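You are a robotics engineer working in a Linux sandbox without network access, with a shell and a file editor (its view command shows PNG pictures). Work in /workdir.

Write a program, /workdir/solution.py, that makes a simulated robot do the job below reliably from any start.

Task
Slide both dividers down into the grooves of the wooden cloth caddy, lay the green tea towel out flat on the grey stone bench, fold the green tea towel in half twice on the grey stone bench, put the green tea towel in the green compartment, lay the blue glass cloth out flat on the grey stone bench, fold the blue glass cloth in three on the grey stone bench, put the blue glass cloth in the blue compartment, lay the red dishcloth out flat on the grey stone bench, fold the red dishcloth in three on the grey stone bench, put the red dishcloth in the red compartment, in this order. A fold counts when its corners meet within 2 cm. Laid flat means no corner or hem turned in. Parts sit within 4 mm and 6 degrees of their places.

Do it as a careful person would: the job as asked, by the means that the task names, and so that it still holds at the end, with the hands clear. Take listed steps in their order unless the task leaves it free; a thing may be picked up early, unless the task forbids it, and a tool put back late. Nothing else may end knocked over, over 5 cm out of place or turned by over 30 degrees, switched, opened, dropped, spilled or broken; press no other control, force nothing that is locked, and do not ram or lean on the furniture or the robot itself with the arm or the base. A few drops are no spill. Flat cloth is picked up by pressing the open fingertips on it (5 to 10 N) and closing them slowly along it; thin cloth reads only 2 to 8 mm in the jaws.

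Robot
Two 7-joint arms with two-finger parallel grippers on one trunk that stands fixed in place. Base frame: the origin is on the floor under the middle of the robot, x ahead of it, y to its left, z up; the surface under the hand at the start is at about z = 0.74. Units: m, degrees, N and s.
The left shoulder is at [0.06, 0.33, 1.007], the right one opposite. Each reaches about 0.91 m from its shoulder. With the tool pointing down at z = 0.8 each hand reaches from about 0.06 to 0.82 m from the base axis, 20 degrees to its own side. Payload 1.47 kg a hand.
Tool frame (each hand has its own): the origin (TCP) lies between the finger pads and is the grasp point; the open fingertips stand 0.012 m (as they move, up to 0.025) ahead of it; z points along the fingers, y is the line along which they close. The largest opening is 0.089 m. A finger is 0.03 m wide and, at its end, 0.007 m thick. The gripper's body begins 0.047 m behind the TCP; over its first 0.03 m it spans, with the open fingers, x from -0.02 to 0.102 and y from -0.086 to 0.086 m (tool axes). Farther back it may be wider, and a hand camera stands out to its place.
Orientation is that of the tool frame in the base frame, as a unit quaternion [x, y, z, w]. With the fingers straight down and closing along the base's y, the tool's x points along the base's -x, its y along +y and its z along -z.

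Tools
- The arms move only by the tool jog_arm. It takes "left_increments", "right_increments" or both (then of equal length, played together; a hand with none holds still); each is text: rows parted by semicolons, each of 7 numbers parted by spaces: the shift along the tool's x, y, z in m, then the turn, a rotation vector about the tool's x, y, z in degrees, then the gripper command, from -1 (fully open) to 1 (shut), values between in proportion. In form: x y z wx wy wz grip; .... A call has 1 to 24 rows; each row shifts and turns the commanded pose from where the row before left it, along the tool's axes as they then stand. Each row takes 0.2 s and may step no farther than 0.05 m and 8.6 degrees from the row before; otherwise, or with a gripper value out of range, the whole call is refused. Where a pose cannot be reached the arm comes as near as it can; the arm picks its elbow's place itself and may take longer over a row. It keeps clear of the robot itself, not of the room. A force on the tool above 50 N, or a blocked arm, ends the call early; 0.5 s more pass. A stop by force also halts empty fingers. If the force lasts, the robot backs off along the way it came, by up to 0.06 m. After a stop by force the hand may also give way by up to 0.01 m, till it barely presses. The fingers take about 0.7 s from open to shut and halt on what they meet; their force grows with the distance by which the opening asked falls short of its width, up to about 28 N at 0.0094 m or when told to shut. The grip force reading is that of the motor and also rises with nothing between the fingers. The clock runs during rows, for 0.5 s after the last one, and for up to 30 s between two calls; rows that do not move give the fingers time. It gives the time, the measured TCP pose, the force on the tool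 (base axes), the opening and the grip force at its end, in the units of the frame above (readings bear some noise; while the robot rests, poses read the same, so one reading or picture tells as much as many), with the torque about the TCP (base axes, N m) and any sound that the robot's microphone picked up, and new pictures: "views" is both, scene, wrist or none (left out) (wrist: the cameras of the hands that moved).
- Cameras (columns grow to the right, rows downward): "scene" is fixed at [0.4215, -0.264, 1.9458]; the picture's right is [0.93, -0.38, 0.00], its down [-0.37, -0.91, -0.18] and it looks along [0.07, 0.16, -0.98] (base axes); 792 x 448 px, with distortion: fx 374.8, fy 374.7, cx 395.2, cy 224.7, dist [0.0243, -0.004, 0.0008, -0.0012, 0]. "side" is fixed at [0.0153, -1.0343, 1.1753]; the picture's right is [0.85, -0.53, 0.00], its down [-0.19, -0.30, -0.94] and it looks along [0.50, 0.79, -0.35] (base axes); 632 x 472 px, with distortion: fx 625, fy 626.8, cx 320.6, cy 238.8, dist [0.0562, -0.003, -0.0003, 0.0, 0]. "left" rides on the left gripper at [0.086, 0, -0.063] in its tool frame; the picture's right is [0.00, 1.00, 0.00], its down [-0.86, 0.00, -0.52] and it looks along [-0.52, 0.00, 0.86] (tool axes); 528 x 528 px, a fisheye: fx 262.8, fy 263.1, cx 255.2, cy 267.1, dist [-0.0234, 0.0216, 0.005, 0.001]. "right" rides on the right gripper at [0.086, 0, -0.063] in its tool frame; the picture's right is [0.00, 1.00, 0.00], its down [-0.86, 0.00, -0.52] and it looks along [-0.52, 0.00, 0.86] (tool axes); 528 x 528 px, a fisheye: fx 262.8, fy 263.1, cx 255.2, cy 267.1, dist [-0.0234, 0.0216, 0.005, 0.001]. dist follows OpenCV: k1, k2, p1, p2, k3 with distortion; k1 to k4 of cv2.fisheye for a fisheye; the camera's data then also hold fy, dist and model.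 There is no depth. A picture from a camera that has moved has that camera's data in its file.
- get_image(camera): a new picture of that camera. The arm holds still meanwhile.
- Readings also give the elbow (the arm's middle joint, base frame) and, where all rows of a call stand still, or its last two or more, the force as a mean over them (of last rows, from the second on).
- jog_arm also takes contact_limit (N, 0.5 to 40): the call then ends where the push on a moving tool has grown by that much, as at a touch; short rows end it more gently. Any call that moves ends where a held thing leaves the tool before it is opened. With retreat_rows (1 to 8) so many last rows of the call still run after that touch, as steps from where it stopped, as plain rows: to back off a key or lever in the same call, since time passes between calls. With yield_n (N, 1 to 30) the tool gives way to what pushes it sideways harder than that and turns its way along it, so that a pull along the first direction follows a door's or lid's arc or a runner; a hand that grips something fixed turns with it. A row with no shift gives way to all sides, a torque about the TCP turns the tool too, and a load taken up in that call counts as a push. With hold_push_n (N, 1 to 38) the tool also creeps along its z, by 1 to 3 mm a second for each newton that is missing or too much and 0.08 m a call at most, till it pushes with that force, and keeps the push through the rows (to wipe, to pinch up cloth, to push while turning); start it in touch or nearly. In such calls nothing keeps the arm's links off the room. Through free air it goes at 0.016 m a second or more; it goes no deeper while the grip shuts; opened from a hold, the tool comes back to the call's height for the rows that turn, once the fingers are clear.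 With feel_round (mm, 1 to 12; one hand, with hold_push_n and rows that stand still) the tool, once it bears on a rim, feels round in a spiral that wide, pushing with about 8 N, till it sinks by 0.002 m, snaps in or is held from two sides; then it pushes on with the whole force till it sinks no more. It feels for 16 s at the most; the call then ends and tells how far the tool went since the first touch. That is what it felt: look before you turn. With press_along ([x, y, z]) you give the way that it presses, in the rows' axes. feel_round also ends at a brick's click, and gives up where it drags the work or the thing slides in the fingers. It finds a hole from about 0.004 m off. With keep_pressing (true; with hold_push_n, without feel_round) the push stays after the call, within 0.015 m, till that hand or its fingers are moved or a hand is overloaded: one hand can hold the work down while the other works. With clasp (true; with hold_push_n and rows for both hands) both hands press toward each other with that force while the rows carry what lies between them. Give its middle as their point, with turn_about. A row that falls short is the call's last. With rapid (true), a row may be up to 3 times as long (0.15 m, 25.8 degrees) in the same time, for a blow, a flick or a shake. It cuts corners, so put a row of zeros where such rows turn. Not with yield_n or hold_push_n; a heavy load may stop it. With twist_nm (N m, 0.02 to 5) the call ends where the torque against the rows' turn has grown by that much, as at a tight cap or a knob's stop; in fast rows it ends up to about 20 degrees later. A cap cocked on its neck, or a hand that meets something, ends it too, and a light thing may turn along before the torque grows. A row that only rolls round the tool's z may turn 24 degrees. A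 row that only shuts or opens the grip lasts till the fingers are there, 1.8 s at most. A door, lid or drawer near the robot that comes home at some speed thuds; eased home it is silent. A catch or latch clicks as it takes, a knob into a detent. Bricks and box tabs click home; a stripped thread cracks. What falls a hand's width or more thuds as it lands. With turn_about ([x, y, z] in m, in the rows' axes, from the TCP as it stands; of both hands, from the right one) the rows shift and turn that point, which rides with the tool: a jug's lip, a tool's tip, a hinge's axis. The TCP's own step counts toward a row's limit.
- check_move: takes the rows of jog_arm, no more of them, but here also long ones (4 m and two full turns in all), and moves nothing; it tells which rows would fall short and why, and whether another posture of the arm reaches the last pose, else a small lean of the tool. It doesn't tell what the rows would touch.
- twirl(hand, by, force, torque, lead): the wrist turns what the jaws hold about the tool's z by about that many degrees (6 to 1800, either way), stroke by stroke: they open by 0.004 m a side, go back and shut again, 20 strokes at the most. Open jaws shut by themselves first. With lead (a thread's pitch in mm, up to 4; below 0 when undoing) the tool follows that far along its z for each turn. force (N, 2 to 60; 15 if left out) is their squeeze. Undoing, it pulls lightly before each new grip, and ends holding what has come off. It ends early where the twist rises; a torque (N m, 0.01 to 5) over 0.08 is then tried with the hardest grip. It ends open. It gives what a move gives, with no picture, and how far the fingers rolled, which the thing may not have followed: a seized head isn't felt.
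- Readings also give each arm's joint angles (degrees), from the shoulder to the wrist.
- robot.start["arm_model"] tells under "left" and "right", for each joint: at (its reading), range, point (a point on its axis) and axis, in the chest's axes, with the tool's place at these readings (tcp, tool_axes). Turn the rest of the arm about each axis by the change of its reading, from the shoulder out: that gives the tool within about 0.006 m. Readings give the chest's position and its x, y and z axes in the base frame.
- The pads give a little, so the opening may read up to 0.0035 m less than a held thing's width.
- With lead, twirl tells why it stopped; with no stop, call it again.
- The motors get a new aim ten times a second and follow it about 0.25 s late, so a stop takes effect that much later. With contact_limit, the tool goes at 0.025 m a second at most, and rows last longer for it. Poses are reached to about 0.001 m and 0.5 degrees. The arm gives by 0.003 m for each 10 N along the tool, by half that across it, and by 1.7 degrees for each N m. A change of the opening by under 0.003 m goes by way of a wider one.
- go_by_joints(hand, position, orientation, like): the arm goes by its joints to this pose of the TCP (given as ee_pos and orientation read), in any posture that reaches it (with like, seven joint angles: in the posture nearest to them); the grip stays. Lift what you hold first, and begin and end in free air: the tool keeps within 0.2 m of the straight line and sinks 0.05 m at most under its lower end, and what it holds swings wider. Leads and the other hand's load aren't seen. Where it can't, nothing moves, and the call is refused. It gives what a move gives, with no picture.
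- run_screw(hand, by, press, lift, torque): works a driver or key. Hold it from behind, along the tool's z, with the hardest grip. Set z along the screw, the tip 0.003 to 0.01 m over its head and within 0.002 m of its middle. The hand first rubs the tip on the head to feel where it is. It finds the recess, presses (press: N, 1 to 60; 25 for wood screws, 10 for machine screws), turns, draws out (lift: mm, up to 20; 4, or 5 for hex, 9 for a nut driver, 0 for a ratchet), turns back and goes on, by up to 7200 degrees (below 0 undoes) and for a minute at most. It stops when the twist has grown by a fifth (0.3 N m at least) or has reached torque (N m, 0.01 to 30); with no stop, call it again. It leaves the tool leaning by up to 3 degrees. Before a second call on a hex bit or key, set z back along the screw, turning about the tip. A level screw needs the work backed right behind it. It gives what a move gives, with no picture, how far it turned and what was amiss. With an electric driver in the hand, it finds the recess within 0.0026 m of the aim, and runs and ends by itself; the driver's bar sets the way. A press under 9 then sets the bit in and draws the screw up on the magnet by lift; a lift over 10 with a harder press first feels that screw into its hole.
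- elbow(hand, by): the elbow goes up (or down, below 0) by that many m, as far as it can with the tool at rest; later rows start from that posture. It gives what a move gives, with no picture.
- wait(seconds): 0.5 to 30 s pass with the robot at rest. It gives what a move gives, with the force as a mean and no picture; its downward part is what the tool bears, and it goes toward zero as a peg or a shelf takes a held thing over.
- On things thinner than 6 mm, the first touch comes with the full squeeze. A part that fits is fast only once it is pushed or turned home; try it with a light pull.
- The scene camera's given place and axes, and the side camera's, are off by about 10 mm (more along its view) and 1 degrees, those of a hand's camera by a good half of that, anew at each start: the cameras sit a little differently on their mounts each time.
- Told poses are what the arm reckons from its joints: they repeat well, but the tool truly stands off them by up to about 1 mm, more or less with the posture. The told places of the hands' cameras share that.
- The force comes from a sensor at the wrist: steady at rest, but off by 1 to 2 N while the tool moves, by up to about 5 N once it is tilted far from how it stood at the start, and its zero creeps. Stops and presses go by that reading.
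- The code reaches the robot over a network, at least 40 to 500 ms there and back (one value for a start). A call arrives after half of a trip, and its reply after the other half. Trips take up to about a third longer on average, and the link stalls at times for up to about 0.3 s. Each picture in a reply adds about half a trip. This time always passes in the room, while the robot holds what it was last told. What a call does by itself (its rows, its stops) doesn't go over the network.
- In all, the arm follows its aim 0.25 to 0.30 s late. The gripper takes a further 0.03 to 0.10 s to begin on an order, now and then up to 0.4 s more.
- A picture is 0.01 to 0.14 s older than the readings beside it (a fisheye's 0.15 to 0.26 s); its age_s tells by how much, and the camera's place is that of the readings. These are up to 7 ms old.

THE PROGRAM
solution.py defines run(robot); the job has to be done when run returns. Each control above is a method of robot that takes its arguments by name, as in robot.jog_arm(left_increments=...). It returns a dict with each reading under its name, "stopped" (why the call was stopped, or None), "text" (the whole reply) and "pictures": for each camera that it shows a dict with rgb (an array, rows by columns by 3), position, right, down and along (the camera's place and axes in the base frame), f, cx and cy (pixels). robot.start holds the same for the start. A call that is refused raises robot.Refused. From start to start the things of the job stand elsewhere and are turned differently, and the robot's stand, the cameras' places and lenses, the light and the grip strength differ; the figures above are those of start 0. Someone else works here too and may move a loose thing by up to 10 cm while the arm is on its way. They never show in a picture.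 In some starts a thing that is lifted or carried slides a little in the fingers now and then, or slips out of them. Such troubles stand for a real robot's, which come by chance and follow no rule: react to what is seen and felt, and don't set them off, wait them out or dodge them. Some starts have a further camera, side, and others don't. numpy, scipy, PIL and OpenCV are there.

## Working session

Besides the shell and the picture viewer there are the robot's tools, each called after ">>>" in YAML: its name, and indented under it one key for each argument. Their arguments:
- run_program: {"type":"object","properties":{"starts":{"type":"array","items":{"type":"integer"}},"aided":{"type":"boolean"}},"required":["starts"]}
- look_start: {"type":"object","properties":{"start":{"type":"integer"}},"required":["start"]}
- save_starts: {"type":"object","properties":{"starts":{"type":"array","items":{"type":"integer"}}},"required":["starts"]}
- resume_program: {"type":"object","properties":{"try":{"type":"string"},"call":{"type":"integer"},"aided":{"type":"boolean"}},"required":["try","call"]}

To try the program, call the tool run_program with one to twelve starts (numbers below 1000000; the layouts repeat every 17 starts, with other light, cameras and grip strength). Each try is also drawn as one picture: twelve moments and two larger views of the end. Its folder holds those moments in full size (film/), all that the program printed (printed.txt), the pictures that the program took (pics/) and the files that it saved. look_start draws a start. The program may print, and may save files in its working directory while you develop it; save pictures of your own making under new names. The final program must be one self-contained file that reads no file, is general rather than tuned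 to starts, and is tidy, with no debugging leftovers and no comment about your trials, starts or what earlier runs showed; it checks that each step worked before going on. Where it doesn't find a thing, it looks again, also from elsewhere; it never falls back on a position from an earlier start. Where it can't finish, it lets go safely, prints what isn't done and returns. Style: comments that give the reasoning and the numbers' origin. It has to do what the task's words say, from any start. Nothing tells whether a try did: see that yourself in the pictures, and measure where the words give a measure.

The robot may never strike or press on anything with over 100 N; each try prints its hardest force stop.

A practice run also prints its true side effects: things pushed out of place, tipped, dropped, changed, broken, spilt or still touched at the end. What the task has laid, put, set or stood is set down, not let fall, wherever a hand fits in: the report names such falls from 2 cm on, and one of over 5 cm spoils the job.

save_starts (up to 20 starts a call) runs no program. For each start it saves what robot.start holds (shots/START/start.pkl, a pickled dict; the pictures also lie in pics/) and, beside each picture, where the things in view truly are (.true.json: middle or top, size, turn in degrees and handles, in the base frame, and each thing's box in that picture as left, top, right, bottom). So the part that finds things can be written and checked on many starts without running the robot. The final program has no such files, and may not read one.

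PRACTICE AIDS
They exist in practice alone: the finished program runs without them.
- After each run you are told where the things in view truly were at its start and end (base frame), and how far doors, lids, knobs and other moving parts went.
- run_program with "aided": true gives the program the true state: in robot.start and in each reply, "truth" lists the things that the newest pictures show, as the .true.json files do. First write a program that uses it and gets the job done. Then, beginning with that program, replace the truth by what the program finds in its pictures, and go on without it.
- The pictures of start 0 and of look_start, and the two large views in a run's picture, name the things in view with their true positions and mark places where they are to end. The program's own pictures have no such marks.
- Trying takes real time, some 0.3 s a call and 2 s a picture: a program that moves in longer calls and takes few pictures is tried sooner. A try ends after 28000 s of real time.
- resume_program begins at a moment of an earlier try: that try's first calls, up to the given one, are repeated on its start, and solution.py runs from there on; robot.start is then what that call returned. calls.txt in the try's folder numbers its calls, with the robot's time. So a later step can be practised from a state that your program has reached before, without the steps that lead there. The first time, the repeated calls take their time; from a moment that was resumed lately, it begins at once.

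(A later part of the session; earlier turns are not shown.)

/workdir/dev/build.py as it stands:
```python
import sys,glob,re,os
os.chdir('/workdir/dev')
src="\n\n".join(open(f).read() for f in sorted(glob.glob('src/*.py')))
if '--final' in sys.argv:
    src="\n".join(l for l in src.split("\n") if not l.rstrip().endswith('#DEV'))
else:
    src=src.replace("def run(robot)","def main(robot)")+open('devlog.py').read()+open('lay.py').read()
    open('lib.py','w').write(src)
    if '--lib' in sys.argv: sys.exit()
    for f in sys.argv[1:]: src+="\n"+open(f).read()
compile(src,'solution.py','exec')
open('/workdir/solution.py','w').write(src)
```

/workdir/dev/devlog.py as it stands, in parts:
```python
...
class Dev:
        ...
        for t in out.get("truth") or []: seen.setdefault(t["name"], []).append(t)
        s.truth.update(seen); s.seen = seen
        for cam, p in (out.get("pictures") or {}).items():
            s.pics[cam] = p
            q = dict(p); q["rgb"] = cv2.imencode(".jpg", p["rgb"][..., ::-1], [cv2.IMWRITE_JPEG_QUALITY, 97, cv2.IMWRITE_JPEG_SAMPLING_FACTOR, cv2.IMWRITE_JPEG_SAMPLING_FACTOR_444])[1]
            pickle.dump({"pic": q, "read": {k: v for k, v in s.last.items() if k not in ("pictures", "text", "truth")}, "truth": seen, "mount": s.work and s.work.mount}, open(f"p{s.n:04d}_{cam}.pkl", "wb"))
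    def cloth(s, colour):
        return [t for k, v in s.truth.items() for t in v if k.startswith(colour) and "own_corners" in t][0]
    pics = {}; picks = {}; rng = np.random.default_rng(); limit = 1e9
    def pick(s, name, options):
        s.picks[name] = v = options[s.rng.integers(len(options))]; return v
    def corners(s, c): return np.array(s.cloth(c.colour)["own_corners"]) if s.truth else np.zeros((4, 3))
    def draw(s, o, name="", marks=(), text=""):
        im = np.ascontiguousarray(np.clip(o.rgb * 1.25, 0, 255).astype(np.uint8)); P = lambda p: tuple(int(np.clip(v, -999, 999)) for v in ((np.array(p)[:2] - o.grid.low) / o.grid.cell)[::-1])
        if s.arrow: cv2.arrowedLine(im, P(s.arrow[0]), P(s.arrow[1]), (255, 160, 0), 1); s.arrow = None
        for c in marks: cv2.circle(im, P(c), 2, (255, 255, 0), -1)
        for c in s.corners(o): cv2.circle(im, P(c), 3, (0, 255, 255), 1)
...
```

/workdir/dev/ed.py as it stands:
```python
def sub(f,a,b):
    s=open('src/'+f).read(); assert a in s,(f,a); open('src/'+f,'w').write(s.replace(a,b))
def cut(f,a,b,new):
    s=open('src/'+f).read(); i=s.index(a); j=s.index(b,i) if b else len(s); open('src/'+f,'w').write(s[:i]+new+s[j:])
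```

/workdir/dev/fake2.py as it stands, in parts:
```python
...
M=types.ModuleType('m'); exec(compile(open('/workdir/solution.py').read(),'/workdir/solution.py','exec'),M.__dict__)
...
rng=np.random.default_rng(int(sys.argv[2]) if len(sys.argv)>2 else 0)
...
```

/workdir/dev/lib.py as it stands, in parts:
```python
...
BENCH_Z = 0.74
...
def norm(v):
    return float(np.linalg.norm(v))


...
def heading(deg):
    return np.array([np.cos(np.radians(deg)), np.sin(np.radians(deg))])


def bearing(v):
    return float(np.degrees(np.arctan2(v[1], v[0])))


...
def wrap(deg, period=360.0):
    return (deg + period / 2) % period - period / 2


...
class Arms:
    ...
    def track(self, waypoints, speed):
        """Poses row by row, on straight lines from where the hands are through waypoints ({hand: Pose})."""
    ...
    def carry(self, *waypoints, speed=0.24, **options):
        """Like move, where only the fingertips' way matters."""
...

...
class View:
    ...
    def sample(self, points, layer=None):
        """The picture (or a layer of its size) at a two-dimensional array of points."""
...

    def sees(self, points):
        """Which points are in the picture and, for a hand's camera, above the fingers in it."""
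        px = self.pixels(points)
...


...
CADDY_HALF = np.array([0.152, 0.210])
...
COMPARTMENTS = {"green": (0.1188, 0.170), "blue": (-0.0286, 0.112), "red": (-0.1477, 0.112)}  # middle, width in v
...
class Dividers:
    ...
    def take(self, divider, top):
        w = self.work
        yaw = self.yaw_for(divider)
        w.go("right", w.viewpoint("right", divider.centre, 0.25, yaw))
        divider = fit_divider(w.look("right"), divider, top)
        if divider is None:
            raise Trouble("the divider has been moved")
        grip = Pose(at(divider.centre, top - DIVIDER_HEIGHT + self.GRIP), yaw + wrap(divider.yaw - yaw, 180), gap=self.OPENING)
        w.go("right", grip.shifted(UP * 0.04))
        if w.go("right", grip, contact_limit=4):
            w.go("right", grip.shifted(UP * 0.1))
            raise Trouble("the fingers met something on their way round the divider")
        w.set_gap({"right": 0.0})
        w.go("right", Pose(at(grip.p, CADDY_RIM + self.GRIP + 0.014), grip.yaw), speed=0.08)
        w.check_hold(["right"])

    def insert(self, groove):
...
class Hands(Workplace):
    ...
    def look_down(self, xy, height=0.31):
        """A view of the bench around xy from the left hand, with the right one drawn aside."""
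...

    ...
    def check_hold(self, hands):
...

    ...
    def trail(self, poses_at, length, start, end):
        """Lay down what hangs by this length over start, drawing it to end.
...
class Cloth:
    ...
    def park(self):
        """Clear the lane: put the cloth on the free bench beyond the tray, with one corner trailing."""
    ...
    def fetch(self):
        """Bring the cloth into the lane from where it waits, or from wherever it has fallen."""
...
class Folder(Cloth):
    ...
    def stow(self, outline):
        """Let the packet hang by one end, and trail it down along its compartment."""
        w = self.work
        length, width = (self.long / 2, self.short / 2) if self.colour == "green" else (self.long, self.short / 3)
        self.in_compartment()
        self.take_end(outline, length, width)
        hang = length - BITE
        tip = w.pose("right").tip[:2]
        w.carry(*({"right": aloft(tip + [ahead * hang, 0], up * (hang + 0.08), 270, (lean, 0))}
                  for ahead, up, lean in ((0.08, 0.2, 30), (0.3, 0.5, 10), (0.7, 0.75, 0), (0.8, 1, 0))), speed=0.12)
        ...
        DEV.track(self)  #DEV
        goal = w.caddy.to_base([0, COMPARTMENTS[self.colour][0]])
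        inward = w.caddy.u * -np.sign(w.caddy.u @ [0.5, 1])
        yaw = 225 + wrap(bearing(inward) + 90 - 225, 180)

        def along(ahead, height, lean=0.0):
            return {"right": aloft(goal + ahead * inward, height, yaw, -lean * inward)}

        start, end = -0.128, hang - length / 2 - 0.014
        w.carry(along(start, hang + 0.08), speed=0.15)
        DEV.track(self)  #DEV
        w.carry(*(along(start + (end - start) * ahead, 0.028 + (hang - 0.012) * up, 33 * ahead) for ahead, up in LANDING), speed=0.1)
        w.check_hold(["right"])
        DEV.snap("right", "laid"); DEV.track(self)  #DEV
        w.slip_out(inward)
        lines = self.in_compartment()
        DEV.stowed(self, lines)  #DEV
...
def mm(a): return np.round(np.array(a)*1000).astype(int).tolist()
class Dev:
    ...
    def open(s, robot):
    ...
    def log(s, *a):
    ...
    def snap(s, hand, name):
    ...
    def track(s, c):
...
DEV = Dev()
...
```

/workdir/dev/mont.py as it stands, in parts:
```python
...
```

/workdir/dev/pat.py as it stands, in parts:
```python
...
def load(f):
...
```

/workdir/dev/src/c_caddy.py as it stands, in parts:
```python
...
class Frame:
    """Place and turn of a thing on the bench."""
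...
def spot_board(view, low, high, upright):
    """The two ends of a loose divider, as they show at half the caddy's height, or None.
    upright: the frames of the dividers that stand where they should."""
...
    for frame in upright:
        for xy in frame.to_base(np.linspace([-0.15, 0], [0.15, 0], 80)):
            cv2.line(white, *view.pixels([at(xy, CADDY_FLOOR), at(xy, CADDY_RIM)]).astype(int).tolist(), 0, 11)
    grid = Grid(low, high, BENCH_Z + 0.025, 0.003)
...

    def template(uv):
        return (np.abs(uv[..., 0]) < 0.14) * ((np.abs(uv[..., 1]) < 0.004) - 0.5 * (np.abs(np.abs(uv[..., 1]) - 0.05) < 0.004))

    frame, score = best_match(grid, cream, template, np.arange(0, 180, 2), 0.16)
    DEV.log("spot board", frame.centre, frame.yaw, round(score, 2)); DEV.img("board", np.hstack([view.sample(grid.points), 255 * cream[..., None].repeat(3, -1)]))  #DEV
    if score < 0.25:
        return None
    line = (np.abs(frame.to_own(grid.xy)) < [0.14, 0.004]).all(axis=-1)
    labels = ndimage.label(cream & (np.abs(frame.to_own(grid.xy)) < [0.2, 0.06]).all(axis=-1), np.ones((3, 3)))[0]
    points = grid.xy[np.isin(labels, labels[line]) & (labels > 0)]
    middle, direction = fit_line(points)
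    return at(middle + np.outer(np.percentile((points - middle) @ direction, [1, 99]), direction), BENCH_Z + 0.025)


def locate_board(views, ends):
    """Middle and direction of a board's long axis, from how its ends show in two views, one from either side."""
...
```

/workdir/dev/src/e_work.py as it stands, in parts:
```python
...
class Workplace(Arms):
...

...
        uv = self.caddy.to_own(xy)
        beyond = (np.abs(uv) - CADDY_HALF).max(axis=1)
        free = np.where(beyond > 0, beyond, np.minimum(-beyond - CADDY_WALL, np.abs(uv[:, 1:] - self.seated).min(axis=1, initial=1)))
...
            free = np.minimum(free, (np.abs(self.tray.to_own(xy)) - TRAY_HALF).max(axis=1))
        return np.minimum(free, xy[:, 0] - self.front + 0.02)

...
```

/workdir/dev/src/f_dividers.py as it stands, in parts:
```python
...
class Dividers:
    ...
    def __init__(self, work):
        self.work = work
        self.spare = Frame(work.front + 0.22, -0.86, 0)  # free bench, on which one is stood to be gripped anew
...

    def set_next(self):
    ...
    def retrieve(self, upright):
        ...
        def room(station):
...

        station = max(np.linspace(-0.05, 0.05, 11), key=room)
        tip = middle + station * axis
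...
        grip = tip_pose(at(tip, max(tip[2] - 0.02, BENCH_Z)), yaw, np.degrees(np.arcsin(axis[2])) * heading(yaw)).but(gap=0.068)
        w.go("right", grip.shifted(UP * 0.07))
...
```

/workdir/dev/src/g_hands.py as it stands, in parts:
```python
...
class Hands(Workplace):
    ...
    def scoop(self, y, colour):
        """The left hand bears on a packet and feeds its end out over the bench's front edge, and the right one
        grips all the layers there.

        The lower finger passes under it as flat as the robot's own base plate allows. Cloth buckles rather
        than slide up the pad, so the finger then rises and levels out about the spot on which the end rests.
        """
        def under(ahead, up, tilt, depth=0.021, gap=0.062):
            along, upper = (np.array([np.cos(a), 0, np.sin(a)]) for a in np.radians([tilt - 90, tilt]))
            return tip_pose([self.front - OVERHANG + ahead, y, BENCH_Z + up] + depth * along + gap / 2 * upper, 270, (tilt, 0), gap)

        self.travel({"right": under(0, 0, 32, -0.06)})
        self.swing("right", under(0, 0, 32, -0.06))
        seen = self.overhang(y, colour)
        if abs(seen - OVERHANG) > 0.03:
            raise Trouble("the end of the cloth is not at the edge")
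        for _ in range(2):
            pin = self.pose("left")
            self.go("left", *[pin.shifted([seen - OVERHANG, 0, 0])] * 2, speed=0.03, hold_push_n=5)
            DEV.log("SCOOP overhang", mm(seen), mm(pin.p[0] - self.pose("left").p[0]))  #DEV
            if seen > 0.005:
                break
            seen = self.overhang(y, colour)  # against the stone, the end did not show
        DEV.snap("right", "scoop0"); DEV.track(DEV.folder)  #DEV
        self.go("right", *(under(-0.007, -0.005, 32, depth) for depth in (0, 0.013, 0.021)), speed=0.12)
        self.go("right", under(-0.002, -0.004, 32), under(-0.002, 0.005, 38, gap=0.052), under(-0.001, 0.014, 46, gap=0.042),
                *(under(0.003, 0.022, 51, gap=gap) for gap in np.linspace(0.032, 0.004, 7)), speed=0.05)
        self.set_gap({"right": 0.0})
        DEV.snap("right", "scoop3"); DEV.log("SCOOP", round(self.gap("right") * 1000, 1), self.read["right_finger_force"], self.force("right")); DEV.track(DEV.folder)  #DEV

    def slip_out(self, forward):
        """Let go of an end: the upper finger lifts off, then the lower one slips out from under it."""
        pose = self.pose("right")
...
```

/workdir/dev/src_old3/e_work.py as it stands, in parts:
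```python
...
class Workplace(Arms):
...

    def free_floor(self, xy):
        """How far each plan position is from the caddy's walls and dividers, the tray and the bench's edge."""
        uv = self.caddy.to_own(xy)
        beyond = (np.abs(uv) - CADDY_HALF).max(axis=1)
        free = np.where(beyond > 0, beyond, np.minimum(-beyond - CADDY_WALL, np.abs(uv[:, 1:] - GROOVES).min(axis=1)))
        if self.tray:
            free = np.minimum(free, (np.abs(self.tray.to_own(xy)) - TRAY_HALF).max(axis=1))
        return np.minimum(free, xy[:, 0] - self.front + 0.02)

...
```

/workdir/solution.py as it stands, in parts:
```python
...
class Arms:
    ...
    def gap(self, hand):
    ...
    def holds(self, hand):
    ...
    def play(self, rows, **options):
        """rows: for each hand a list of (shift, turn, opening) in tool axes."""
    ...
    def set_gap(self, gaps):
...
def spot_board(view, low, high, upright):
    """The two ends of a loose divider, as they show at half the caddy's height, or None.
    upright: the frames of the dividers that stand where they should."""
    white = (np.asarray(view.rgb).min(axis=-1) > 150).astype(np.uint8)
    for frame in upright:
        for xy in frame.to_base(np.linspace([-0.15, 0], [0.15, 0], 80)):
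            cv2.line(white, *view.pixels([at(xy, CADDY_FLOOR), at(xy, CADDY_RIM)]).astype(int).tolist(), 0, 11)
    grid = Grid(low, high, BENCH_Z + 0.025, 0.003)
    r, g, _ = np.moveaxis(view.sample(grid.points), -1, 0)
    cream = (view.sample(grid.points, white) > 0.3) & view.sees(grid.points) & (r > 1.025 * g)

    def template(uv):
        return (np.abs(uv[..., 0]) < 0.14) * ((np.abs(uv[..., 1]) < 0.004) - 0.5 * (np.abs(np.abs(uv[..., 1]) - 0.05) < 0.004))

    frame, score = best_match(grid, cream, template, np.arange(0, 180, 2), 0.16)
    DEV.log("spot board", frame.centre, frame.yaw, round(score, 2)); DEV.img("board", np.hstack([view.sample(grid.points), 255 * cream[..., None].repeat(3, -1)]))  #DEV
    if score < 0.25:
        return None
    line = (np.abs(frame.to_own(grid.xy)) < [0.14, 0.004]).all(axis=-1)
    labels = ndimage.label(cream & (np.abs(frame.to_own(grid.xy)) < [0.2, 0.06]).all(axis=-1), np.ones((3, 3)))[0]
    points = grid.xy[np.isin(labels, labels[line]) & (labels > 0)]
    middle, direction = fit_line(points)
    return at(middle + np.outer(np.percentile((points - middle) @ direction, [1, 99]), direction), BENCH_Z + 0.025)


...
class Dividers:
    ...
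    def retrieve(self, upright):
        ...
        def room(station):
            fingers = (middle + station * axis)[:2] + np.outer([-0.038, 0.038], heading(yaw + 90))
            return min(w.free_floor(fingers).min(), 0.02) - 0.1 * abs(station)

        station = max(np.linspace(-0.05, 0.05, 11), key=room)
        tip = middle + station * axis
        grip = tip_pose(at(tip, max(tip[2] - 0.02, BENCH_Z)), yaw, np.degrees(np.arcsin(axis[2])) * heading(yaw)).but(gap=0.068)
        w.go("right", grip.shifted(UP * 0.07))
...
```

View /tmp/m.png

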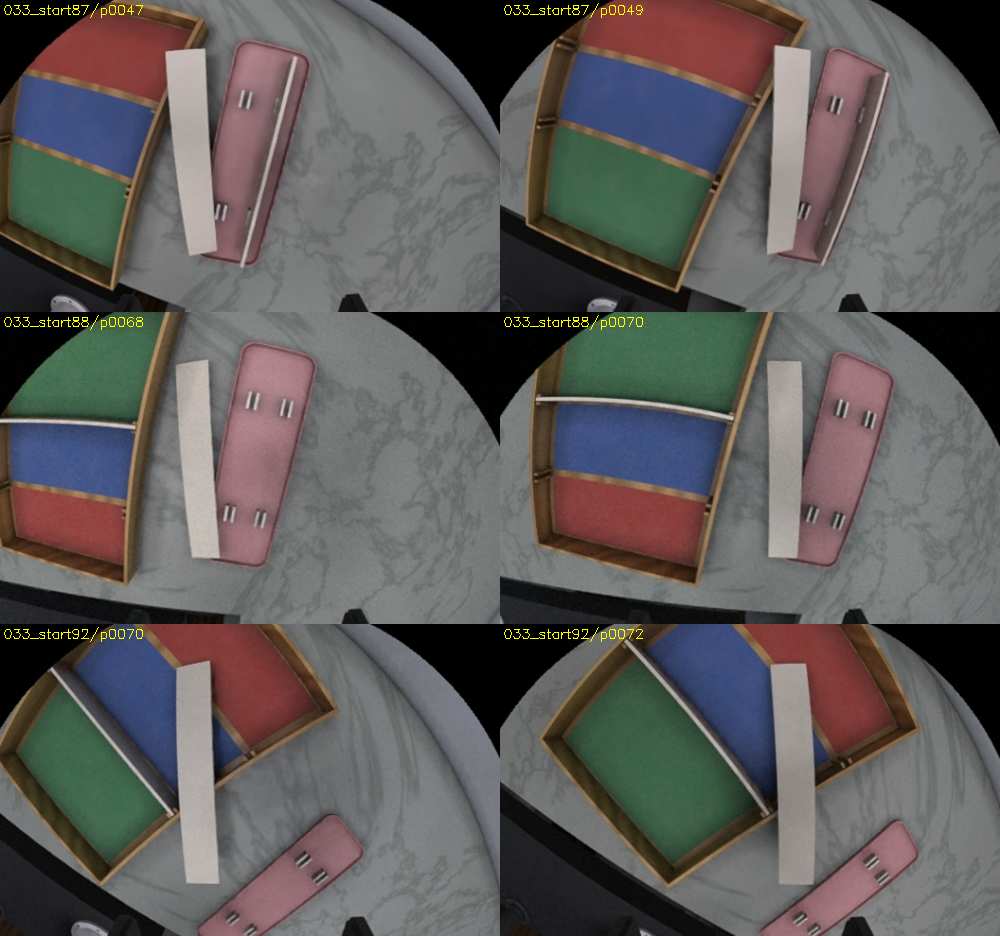

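```bash
cd /workdir/dev; cat ed.py; python3 - <<'E'
from ed import sub
sub('c_caddy.py','''    white = (np.asarray(view.rgb).min(axis=-1) > 150).astype(np.uint8)
''','''    # It is brighter than the stone's 120, and warmer than the stone and the walls.
    white = ((view.rgb.min(axis=-1) > 135) & (view.rgb[..., 0] > 1.01 * view.rgb[..., 2])).astype(np.uint8)
''')
sub('c_caddy.py','''    r, g, _ = np.moveaxis(view.sample(grid.points), -1, 0)
    cream = (view.sample(grid.points, white) > 0.3) & view.sees(grid.points) & (r > 1.025 * g)
''','''    cream = (view.sample(grid.points, cv2.medianBlur(white, 3)) > 0.3) & view.sees(grid.points)
''')
sub('e_work.py','''    def free_floor(self, xy):
        """How far each plan position is from the caddy's walls and dividers, the tray and the bench's edge."""''','''    def free_floor(self, xy, z=BENCH_Z):
        """How far each plan position is from the caddy's walls and dividers, the bench's edge and, low down, the tray."""''')
sub('e_work.py','''        if self.tray:
            free = np''','''        if self.tray and z < BENCH_Z + 0.02:
            free = np''')
sub('f_dividers.py','''            fingers = (middle + station * axis)[:2] + np.outer([-0.038, 0.038], heading(yaw + 90))
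            return min(w.free_floor(fingers).min(), 0.02) - 0.1 * abs(station)

        station = max(np.linspace(-0.05, 0.05, 11), key=room)
        tip = middle + station * axis
''','''            spot = middle + station * axis
            free = w.free_floor(spot[:2] + np.outer([-0.038, 0.038], heading(yaw + 90)), spot[2]).min()
            return min(free, 0.02) - 0.1 * abs(station) - 0.03 * sum(norm(spot - other) < 0.03 for other in self.tried)

        station = max(np.linspace(-0.05, 0.05, 11), key=room)
        tip = middle + station * axis
        self.tried.append(tip)
''')
sub('f_dividers.py','''stood to be gripped anew
''','''stood to be gripped anew
        self.tried = []  # the spots at which a fallen one has been reached for
''')
E
python3 build.py --lib; cat > t.py <<'E'
from pat import *
DEV.log=lambda *a:None
for s in range(85,93):
    L=open(f'../runs/033_start{s}/log.txt').read().split('\n')
    idx=[k for k in range(len(L)-1) if L[k].startswith('spot board') and L[k+1].startswith('spot board')]
    for i in idx[:2]:
        n=[int(l.split()[0][1:]) for l in L[:i] if 'get_image' in l][-2:]
        V=[load(f'../runs/033_start{s}/p{k:04d}_right.pkl') for k in n]; T=V[0][1]['caddy divider']
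        t=max(T,key=lambda t:t['tilt']); up=[Frame(*u['centre'][:2],u['yaw']) for u in T if u is not t]; c=np.array(t['centre'])
        E=[spot_board(v,c[:2]-.25,c[:2]+.25,up) for v,_ in V]
        if any(e is None for e in E): print(s,n,'none',t['tilt']); continue
        m,a=locate_board([v for v,_ in V],E); print(s,n,mm(m-c),round(wrap(bearing(a)-t['yaw'],180)),a[2].round(2),t['tilt'],t['foot_top_z'])
E
python3 t.py; cat x10.py; tail -c 900 rlib.py
```

```text
def sub(f,a,b):
    s=open('src/'+f).read(); assert a in s,(f,a); open('src/'+f,'w').write(s.replace(a,b))
def cut(f,a,b,new):
    s=open('src/'+f).read(); i=s.index(a); j=s.index(b,i) if b else len(s); open('src/'+f,'w').write(s[:i]+new+s[j:])
85 [47, 49] [-1, 1, 2] 0 0.2 93 [0.745, 0.808]
86 [68, 70] [0, 1, 0] 0 0.22 94 [0.745, 0.811]
86 [81, 83] [0, 1, 1] 0 0.22 94 [0.745, 0.811]
87 [47, 49] [1, 0, 2] 0 -0.15 74 [0.744, 0.802]
87 [65, 67] [2, 1, 3] 0 -0.13 73 [0.744, 0.799]
88 [68, 70] [0, -1, 2] 0 0.03 97 [0.74, 0.759]
88 [86, 88] [-1, -2, 2] -1 -0.01 90 [0.74, 0.745]
89 [47, 49] [0, -2, 2] 0 0.19 80 [0.744, 0.811]
89 [78, 80] [0, -2, 1] 0 0.2 79 [0.744, 0.811]
90 [71, 73] [1, -1, 3] 0 0.19 79 [0.74, 0.808]
90 [87, 89] [1, -1, 1] 0 0.19 79 [0.74, 0.808]
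91 [48, 50] [4, -2, 20] -1 -0.2 11 [0.745, 0.842]
92 [70, 72] [3, -1, 2] 0 0.25 98 [0.745, 0.823]
def main(robot):
    w,c=begin(robot); w.travel({"left":w.aside("left",[0,-0.1])}); w.measure_front(); DEV.log("bench",w.front,w.back,w.left_wall)
    o=c.see()
    if c.colour=="green": o=c.fold(o)
    c.stow(o)
ot.start["time_s"])); colour,caddy,bench,mounts=CASES[t]
    w=DEV.work=Hands(robot); w.caddy=Frame(*caddy); w.front,w.back,w.left_wall=bench; w.mount.update({k:np.array(v) for k,v in mounts.items()}); w.seated=list(GROOVES)
    DEV.log("bench",*bench); DEV.log("fit caddy",np.array(caddy))
    DEV.focus=colour; c=Folder(w,colour,-0.6); c.place=np.array([w.front+0.25,w.lane_middle(0.3)]); return w,c
CASES[367.4]=("blue",[0.5464, -0.2586, 265.2558],[0.234, 0.786, 0.536],{'left': [0.00293, 0.00135, 0.00439, -0.02614, -0.40778, 0.66667], 'right': [-0.00063, -0.00364, -0.0098, -0.08679, -0.09006, -0.36682], 'scene': [0.0, 0.0, 0.0, 0.0, 0.0, 0.0]})
CASES[376.8]=("green",[0.5295, -0.2241, 72.5755],[0.231, 0.786, 0.536],{'left': [0.01033, 0.0012, -0.00262, -0.37983, 0.18892, 0.00921], 'right': [0.00099, -0.00374, -0.00829, -0.10202, 0.07344, -0.22426], 'scene': [0.0, 0.0, 0.0, 0.0, 0.0, 0.0]})
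```

```bash
cd /workdir/dev; cat dry.sh p0.py; cat fake2.py | head -70; python3 build.py rlib.py x10.py
```

```text
#!/bin/bash
# dry.sh layouts...
python3 build.py p0.py; for L in "$@"; do echo $L; done | OMP_NUM_THREADS=1 xargs -P2 -I{} sh -c 'python3 fake2.py {} >/dev/null'
for L in "$@"; do echo "== $L stowed $(grep -c 'RESULT stowed' /tmp/fk$L/log.txt)"; grep -E "TROUBLE|Error|NO ROOM|SWEEP none" /tmp/fk$L/log.txt | grep -v AssertionError | cut -c1-150 | sort | uniq -c | sort -rn | head -4; done
def main(robot):
    w=DEV.work=Hands(robot); w.survey(); L=layout(w); colour=["green","blue","green","red"][(L+SHIFT)%4]; DEV.log("STATE layout",L,colour); DEV.limit=LIMIT
    try: Dividers(w).set_both()
    except Trouble as t: DEV.log("TROUBLE",t)
    others=[Folder(w,c,y) for c,y in zip([c for c in ("green","blue","red") if c!=colour],(-0.8,-1.0))]
    DEV.focus=colour; c=Folder(w,colour,-0.6)
    for _ in range(1):
        try: clear_lane(w,c,others); c.stow(c.fold(c.lay_flat())); c.parking=w.caddy.centre
        except Trouble as t: DEV.log("TROUBLE",t); w.put_down()
        if time.time()-DEV.t0>LIMIT: break
LIMIT=2000; SHIFT=1
"""dry run with made-up cloth shapes: python3 fake2.py LAYOUT"""
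import sys,os,types,time,numpy as np,cv2
from fake import Fake
import tools
L=int(sys.argv[1]); T=tools.truth(L); g=lambda t:list(t.get('centre') or t.get('middle') or t.get('top'))[:2]
os.makedirs(f'/tmp/fk{L}',exist_ok=True); os.chdir(f'/tmp/fk{L}'); time.sleep=lambda t:0
M=types.ModuleType('m'); exec(compile(open('/workdir/solution.py').read(),'/workdir/solution.py','exec'),M.__dict__)
WALL=dict(zip(range(17),[.544,.544,.544,.544,.594,.594,.494,.544,.544,.544,.544,.494,.494,.594,.494,.494,.544]))
def survey(w):
    c=T['wooden cloth caddy'][0]; w.caddy=M.Frame(*g(c),c[[x for x in c if 'turn' in x or 'yaw' in x][0]]); f=g(T['grey stone bench'][0])[0]-.282
    for h in M.HANDS: w.swing(h,w.rest(h))
    w.front,w.back,w.left_wall=f+.003,f+.554,WALL[L]-.008
M.Workplace.survey=survey
class V:
    def __init__(s,poly,col): s.poly,s.col,s.position=np.array(poly),col,np.array([.5,.2,1.1])
    def sees(s,p): return np.ones(p.shape[:-1],bool)
    def sample(s,p):
        im=np.full(p.shape,120,np.uint8); cv2.fillPoly(im,[np.round((s.poly-p[0,0,:2])*1000).astype(np.int32)[:,::-1].copy()],s.col); return im.astype(np.float32)
def rect(c,a,b,yaw): return M.Frame(*c,yaw).to_base(M.CORNERS*[a/2,b/2])
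rng=np.random.default_rng(int(sys.argv[2]) if len(sys.argv)>2 else 0)
def see(c):
    w=c.work; w.look_down(c.place); fr=sys._getframe(1); caller=fr.f_code.co_name; v=fr.f_locals
    c.k=getattr(c,'k',-1)+1 if caller in('lay_flat','park','sweep_out') else 0
    if caller in('lay_flat','park','sweep_out'):
        if c.k==0: P=np.array(g([v for k,v in T.items() if k.startswith(c.colour) and 'comp' not in k][0][0]))+[[-.06,-.07],[.05,-.03],[.06,.03],[0,.06],[-.05,.03]]
        elif c.k==1: P=c.place+np.array([[-.14,-.08],[0,-.11],[.14,.07],[-.08,.07]])
        else:
            P=rect(c.place,c.short,c.long,rng.uniform(-15,15) if c.k<4 else rng.uniform(-50,50))
            if c.k<4: P=np.roll(P,rng.integers(4),axis=0); P=np.vstack([P[0]+.03*M.unit(P[3]-P[0]),P[0]+.03*M.unit(P[1]-P[0]),P[1:]])
    elif caller=='push': P=rect(c.place,v['length'],v['width'],v['frame'].yaw+v['turn'])
    else: P=rect(c.place,v['length'],v['width'],rng.uniform(-3,3)+90*(v['length']>.2))
    o=M.Outline(V(P,{'red':(160,50,50),'green':(50,130,60),'blue':(50,70,160)}[c.colour]),c.colour,np.array(P),lambda g:True); c.place=o.centre; return o
def clear_lane(w,c,others):
    w.lane_views()
    if not hasattr(c,'k'): [o.park() for o in others]
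    else: c.fetch()
M.clear_lane=clear_lane; M.find_cloth=lambda *a,**k:None
def inc(c):
    c.work.look_right(c.work.caddy.to_base([0,M.COMPARTMENTS[c.colour][0]]),.27); return rng.normal(size=(200,2))*.02+[0,M.COMPARTMENTS[c.colour][0]]
M.Cloth.in_compartment=inc
M.Dividers.set_both=lambda s:None
M.Dev.stowed=lambda s,c,x:s.log("RESULT stowed",s.picks)
M.Dev.snaps=False; M.Hands.overhang=lambda *a:.025
M.Cloth.see=see
M.Dev.cloth=lambda s,c:{'own_corners':[[.3,0,.74],[.55,0,.74],[.55,.3,.74],[.3,.3,.74]],'lies_open':0}
F=Fake(9,34+L%9); F.start=tools.start(L); F.r.update({k:v for k,v in F.start.items() if k!='pictures'}); F.r['text']=''; F.n=200
M.run(F)
```

>>> resume_program:
  try: "027_start76"
  call: 159
  aided: true

```text
start 76: the program ran to its end; ended at 468 s after 47 calls; force stops 0; side effects: none; picture: runs/034_start76/film.png
truly, at the start (base frame, m): wooden cloth caddy middle [0.544, -0.26, 0.765], turned -95.0 degrees; caddy divider middle [0.535, -0.541, 0.766], turned 0.0 degrees; caddy divider middle [0.535, -0.585, 0.766], turned 0.0 degrees; green tea towel middle [0.726, 0.265, 0.762], its own corners [[0.664, 0.303, 0.741], [0.693, 0.19, 0.741], [0.723, 0.202, 0.774], [0.781, 0.394, 0.741]], 23% lying open; grey stone bench top [0.512, -0.4, 0.74], turned -90.0 degrees; green compartment top [0.663, -0.269, 0.745], turned -95.0 degrees; blue glass cloth middle [0.248, 0.3, 0.718], its own corners [[0.358, 0.332, 0.741], [0.313, 0.187, 0.741], [0.177, 0.248, 0.609], [0.205, 0.31, 0.693]], 44% lying open; blue compartment top [0.516, -0.258, 0.745], turned -95.0 degrees; red dishcloth middle [0.5, 0.317, 0.758], its own corners [[0.555, 0.347, 0.741], [0.544, 0.228, 0.764], [0.45, 0.257, 0.741], [0.449, 0.41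, 0.742]], 33% lying open; red compartment top [0.397, -0.248, 0.745], turned -95.0 degrees; pink tray middle [0.535, -0.563, 0.749], turned -90.0 degrees
truly, at the end (base frame, m): wooden cloth caddy middle [0.544, -0.258, 0.765], turned -95.0 degrees; caddy divider middle [0.575, -0.26, 0.767], turned 85.0 degrees; caddy divider middle [0.457, -0.25, 0.767], turned 85.0 degrees; green tea towel middle [0.386, -0.813, 0.757], its own corners [[0.398, -0.78, 0.741], [0.346, -0.793, 0.741], [0.297, -0.787, 0.77], [0.423, -0.873, 0.741]], 18% lying open; grey stone bench top [0.512, -0.4, 0.74], turned -90.0 degrees; green compartment top [0.662, -0.267, 0.745], turned -95.0 degrees; blue glass cloth middle [0.515, -0.266, 0.75], its own corners [[0.549, -0.393, 0.748], [0.566, -0.175, 0.747], [0.48, -0.134, 0.765], [0.46, -0.377, 0.75]], 39% lying open; blue compartment top [0.515, -0.255, 0.745], turned -95.0 degrees; red dishcloth middle [0.386, -1.035, 0.756], its own corners [[0.35, -0.968, 0.741], [0.346, -1.023, 0.748], [0.329, -0.975, 0.741], [0.451, -1.01, 0.741]], 24% lying open; red compartment top [0.397, -0.246, 0.745], turned -95.0 degrees; pink tray middle [0.535, -0.562, 0.749], turned -90.0 degrees
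```

```bash
cd /workdir/dev; grep -E "SCOOP|TRACK|RESULT|WHITE|TROUBLE|bench|Trouble" ../runs/034_start76/log.txt | cut -c1-210; python3 mont.py 3 420 ../runs/034_start76/d*.jpg
```

```text
bench 0.234 0.786 0.536
bench 0.22700000000000004 0.786 0.536
RESULT 17 slid [92, 94, 5, 4] z [3, 4, 0, 0] len [245, 95, 240, 94]  C [[-121, 49], [125, 44], [127, -50], [-118, -43]]
SCOOP overhang 8 14
TRACK [199, 19, 67] [32.  0.] 270 [[202, 63, 0], [448, 66, 6], [453, -27, 1], [208, -24, -3]]
SCOOP 4.0 4.7 [0.8 0.7 0.6]
TRACK [225, 20, 11] [51.  0.] 270 [[204, 63, 20], [448, 66, 6], [453, -27, 1], [208, -24, 15]]
TRACK [403, 20, 300] [-0. -0.] 270 [[398, 65, 320], [402, 63, 73], [378, -28, 68], [393, -23, 315]]
TRACK [528, -129, 302] [-0. -0.] 176 [[569, -127, 322], [569, -141, 75], [480, -108, 69], [486, -119, 316]]
TRACK [510, -342, 28] [ 2. 25.] 175 [[551, -352, 46], [566, -175, 7], [479, -134, 25], [468, -337, 45]]
WHITE 1494 [[-122, -48], [128, 42]]
RESULT 47 stowed [90, 89, 9, 34] z [2, 1, 19, 4] {} C [[133, 43], [-85, 42], [-119, -47], [125, -47]] 0.765
```

View /tmp/m.png

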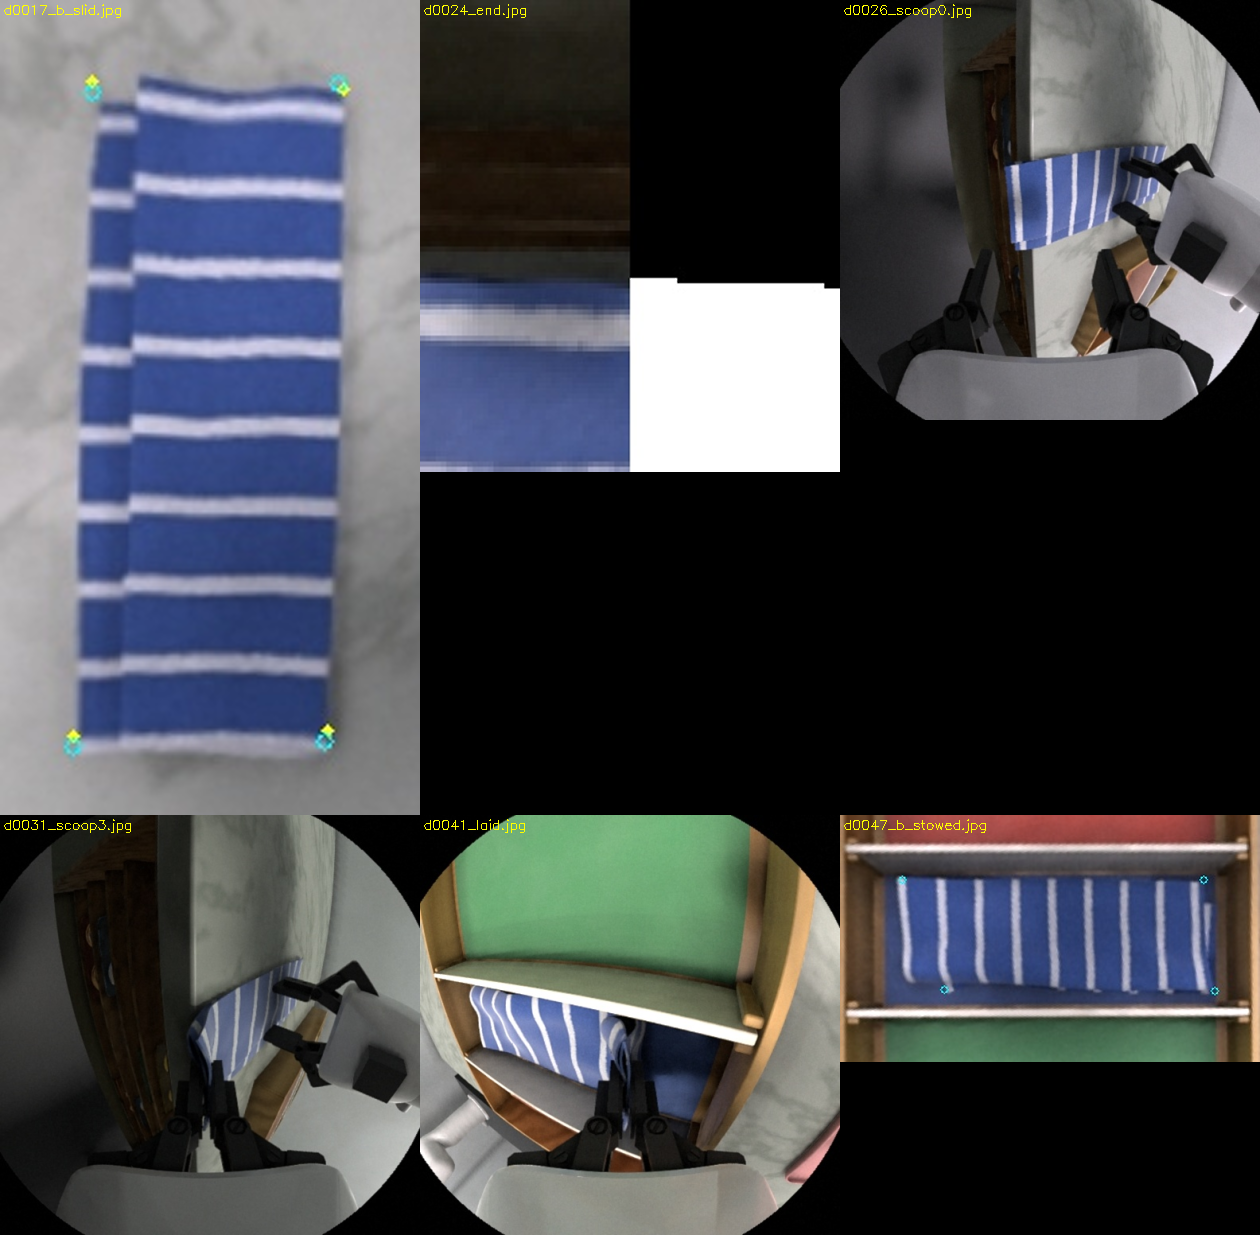

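```bash
cd /workdir/dev; grep -A1 -E "^#(29|30|3[3-9]) jog_arm \{'right" ../runs/034_start76/log.txt | grep -o "gap [0-9.]* [0-9.]*" | tr '\n' ';'; python3 - <<'E'
from ed import sub,cut
cut('i_fold.py','''        start, end = -0.128, hang''','''        w.check_hold(["right"])
        DEV.snap("right", "laid")''','''        # A foot that lands upright is run over and tucked in. One that is drawn in over the rim can only trail.
        wall, end = -CADDY_HALF[0], hang - length / 2 - 0.014
        w.carry(along(wall - 0.03, hang + 0.08), along(wall - 0.03, hang + 0.02), speed=0.15)
        DEV.track(self)  #DEV
        w.carry(along(wall + 0.045, hang - 0.005), along(wall + 0.07, hang - 0.09, 10), along(end - 0.03, 0.04, 28), along(end, 0.028, 33), speed=0.1)
''')
sub('i_fold.py','''"""Let the packet hang by one end, and trail it down along its compartment."""''','''"""Let the packet hang by one end, and draw it down into its compartment."""''')
s=open('fake2.py').read()
s=s.replace("    w=c.work; w.look_down(c.place); fr","    w=c.work\n    if c.place is None: c.place=np.array([.5,.3])\n    w.look_down(c.place); fr")
s=s.replace("    if not hasattr(c,'k'): [o.park() for o in others]\n    else: c.fetch()","    if not hasattr(c,'k'): [o.park() for o in others]\n    else: c.fetch(); c.k=0")
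s=s.replace("return rng.normal(size=(200,2))*.02+[0,M.COMPARTMENTS[c.colour][0]]","return rng.uniform(-.5,.5,size=(400,2))*([.19,.13] if c.colour=='green' else [.24,.08])+[0,M.COMPARTMENTS[c.colour][0]]")
open('fake2.py','w').write(s)
open('dry.sh','w').write('''#!/bin/bash
# dry.sh layouts...   (uses a copy of the full dev build)
python3 build.py --lib; cp lib.py /tmp/drysol.py; for L in "$@"; do echo $L; done | OMP_NUM_THREADS=1 xargs -P2 -I{} sh -c 'python3 fake2.py {} >/dev/null'
for L in "$@"; do echo "== $L stowed $(grep -c 'RESULT stowed' /tmp/fk$L/log.txt)"; grep -E "TROUBLE|Error|NO ROOM|SWEEP none" /tmp/fk$L/log.txt | grep -v AssertionError | cut -c1-150 | sort | uniq -c | sort -rn | head -4; done
''')
s=open('fake2.py').read().replace("/workdir/solution.py","/tmp/drysol.py"); open('fake2.py','w').write(s)
E
python3 build.py rlib.py x10.py; (./dry.sh 0 16 6 15 13 2 > /tmp/dry.out 2>&1 &) ; sleep 3; echo started
```

```text
gap 0.004 4.2;gap 0.004 4.7;gap 0.004 4.1;gap 0.004 4.6;gap 0.004 4.2;started
```

>>> resume_program:
  try: "027_start76"
  call: 159
  aided: true

```text
start 76: the program ran to its end; ended at 464 s after 46 calls; force stops 0; side effects: none; picture: runs/035_start76/film.png
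truly, at the start (base frame, m): wooden cloth caddy middle [0.544, -0.26, 0.765], turned -95.0 degrees; caddy divider middle [0.535, -0.541, 0.766], turned 0.0 degrees; caddy divider middle [0.535, -0.585, 0.766], turned 0.0 degrees; green tea towel middle [0.726, 0.265, 0.762], its own corners [[0.664, 0.303, 0.741], [0.693, 0.19, 0.741], [0.723, 0.202, 0.774], [0.781, 0.394, 0.741]], 23% lying open; grey stone bench top [0.512, -0.4, 0.74], turned -90.0 degrees; green compartment top [0.663, -0.269, 0.745], turned -95.0 degrees; blue glass cloth middle [0.248, 0.3, 0.718], its own corners [[0.358, 0.332, 0.741], [0.313, 0.187, 0.741], [0.177, 0.248, 0.609], [0.205, 0.31, 0.693]], 44% lying open; blue compartment top [0.516, -0.258, 0.745], turned -95.0 degrees; red dishcloth middle [0.5, 0.317, 0.758], its own corners [[0.555, 0.347, 0.741], [0.544, 0.228, 0.764], [0.45, 0.257, 0.741], [0.449, 0.41, 0.742]], 33% lying open; red compartment top [0.397, -0.248, 0.745], turned -95.0 degrees; pink tray middle [0.535, -0.563, 0.749], turned -90.0 degrees
truly, at the end (base frame, m): wooden cloth caddy middle [0.544, -0.258, 0.765], turned -95.0 degrees; caddy divider middle [0.575, -0.26, 0.767], turned 85.0 degrees; caddy divider middle [0.457, -0.25, 0.767], turned 85.0 degrees; green tea towel middle [0.386, -0.813, 0.757], its own corners [[0.398, -0.78, 0.741], [0.346, -0.793, 0.741], [0.297, -0.787, 0.77], [0.423, -0.873, 0.741]], 18% lying open; grey stone bench top [0.512, -0.4, 0.74], turned -90.0 degrees; green compartment top [0.662, -0.267, 0.745], turned -95.0 degrees; blue glass cloth middle [0.522, -0.248, 0.747], its own corners [[0.548, -0.379, 0.748], [0.578, -0.133, 0.746], [0.487, -0.116, 0.747], [0.463, -0.362, 0.748]], 40% lying open; blue compartment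 top [0.515, -0.255, 0.745], turned -95.0 degrees; red dishcloth middle [0.386, -1.035, 0.756], its own corners [[0.35, -0.968, 0.741], [0.346, -1.023, 0.748], [0.329, -0.975, 0.741], [0.451, -1.01, 0.741]], 24% lying open; red compartment top [0.397, -0.246, 0.745], turned -95.0 degrees; pink tray middle [0.535, -0.562, 0.749], turned -90.0 degrees
```

```bash
cd /workdir/dev; cat /tmp/dry.out; grep -E "SCOOP|TRACK|RESULT|WHITE|TROUBLE|Trouble" ../runs/035_start76/log.txt | cut -c1-210; python3 mont.py 2 480 ../runs/035_start76/d*laid.jpg ../runs/035_start76/d*stowed.jpg
```

```text
== 0 stowed 2
== 16 stowed 3
== 6 stowed 2
== 15 stowed 2
== 13 stowed 2
== 2 stowed 3
RESULT 17 slid [92, 94, 5, 4] z [4, 4, 0, 0] len [244, 95, 239, 94]  C [[-122, 47], [124, 45], [127, -49], [-118, -45]]
SCOOP overhang 7 15
TRACK [200, 20, 67] [32. -0.] 270 [[201, 63, -1], [447, 65, 6], [451, -28, 1], [207, -24, -5]]
SCOOP 4.0 6.9 [0.5 1.1 0.6]
TRACK [226, 20, 11] [51.  0.] 270 [[204, 62, 21], [446, 65, 6], [451, -28, 1], [208, -24, 15]]
TRACK [401, 19, 301] [ 0. -0.] 270 [[397, 63, 322], [406, 64, 76], [374, -27, 69], [392, -23, 316]]
TRACK [533, -74, 242] [0. 0.] 175 [[574, -74, 264], [574, -92, 17], [486, -54, 9], [490, -64, 256]]
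TRACK [511, -344, 27] [ 2. 25.] 175 [[551, -355, 47], [578, -133, 6], [487, -116, 7], [467, -344, 42]]
WHITE 1479 [[-134, -44], [110, 46]]
RESULT 46 stowed [86, 92, 8, 7] z [2, 0, 1, 2] {} C [[120, 40], [-128, 50], [-137, -42], [110, -46]] 0.76
```

```bash
cd /workdir/dev; for L in 0 6; do tail -5 /tmp/fk$L/log.txt | cut -c1-160; done; grep -n "assert" fake.py | cut -c1-160; grep -c . /tmp/fk16/log.txt; grep "STATE step" /tmp/fk16/log.txt
```

```text
  File "/workdir/dev/fake.py", line 27, in jog_arm
    s.n+=1; assert s.n<600
                   ^^^^^^^
AssertionError

  File "/workdir/dev/fake.py", line 27, in jog_arm
    s.n+=1; assert s.n<600
                   ^^^^^^^
AssertionError

27:        s.n+=1; assert s.n<600
30:                p=np.array(s.r[h+'_ee_pos']); R=Ro.from_quat(s.r[h+'_orientation']).as_matrix(); rows=kw[h+'_increments'].split(';'); assert len(rows)<=24
32:                    v=np.array(row.split(),float); k=3 if kw.get('rapid') else 1; assert np.linalg.norm(v[:3])<=.05*k and np.linalg.norm(v[3:6])<=8.6*k,v
1685
STATE step finding the caddy t0
STATE step setting the dividers t0
STATE step folding and stowing the green cloth t0
STATE step folding and stowing the blue cloth t7
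STATE step folding and stowing the red cloth t11
```

```bash
cd /workdir/dev; sed -i 's/assert s.n<600/assert s.n<1500/' fake.py; python3 - <<'E'
from ed import sub
sub('g_hands.py','''        self.set_gap({"right": 0.0})
        DEV.snap("right", "scoop3")''','''        self.set_gap({"right": 0.0})
        DEV.log("SCOOP first", round(self.gap("right") * 1000, 1), self.read["right_finger_force"])  #DEV
        if self.holds("right") and self.read["right_finger_force"] < 15:  # halted by the first, loose touch
            self.play({"right": [(np.zeros(3), np.zeros(3), gap) for gap in (self.gap("right") + 0.002, 0.0)]})
        DEV.snap("right", "scoop3")''')
sub('i_fold.py','hang - length / 2 - 0.014','hang - length / 2 - 0.007')
E
sed -i 's/limit = 1e9/limit = 5200/' devlog.py; python3 build.py; tail -12 ../solution.py | cut -c1-150; df -h /workdir | tail -1
```

```text
                    if k.startswith(s.focus) and "own_corners" in v[0]: s.log("      TRUE", v[0]["own_corners"], "open", v[0]["lies_open"], "top", v[0
            return out
        return call
DEV = Dev()
def run(robot):
    DEV.open(robot)
    try: main(DEV)
    except TimeoutError: pass
    except Exception:
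        DEV.log(traceback.format_exc()); print(traceback.format_exc()[-200:])
LAY=[[0.546, -0.203, -163.0], [0.595, -0.265, 76.0], [0.461, -0.295, 90.0], [0.539, -0.272, -99.0], [0.514, -0.204, -96.0], [0.522, -0.198, 106.0], [0
def layout(w): return int(np.argmin([w.caddy.apart(Frame(*l)) for l in LAY]))
/dev/vda        252G  3.9G   78G   5% /
```

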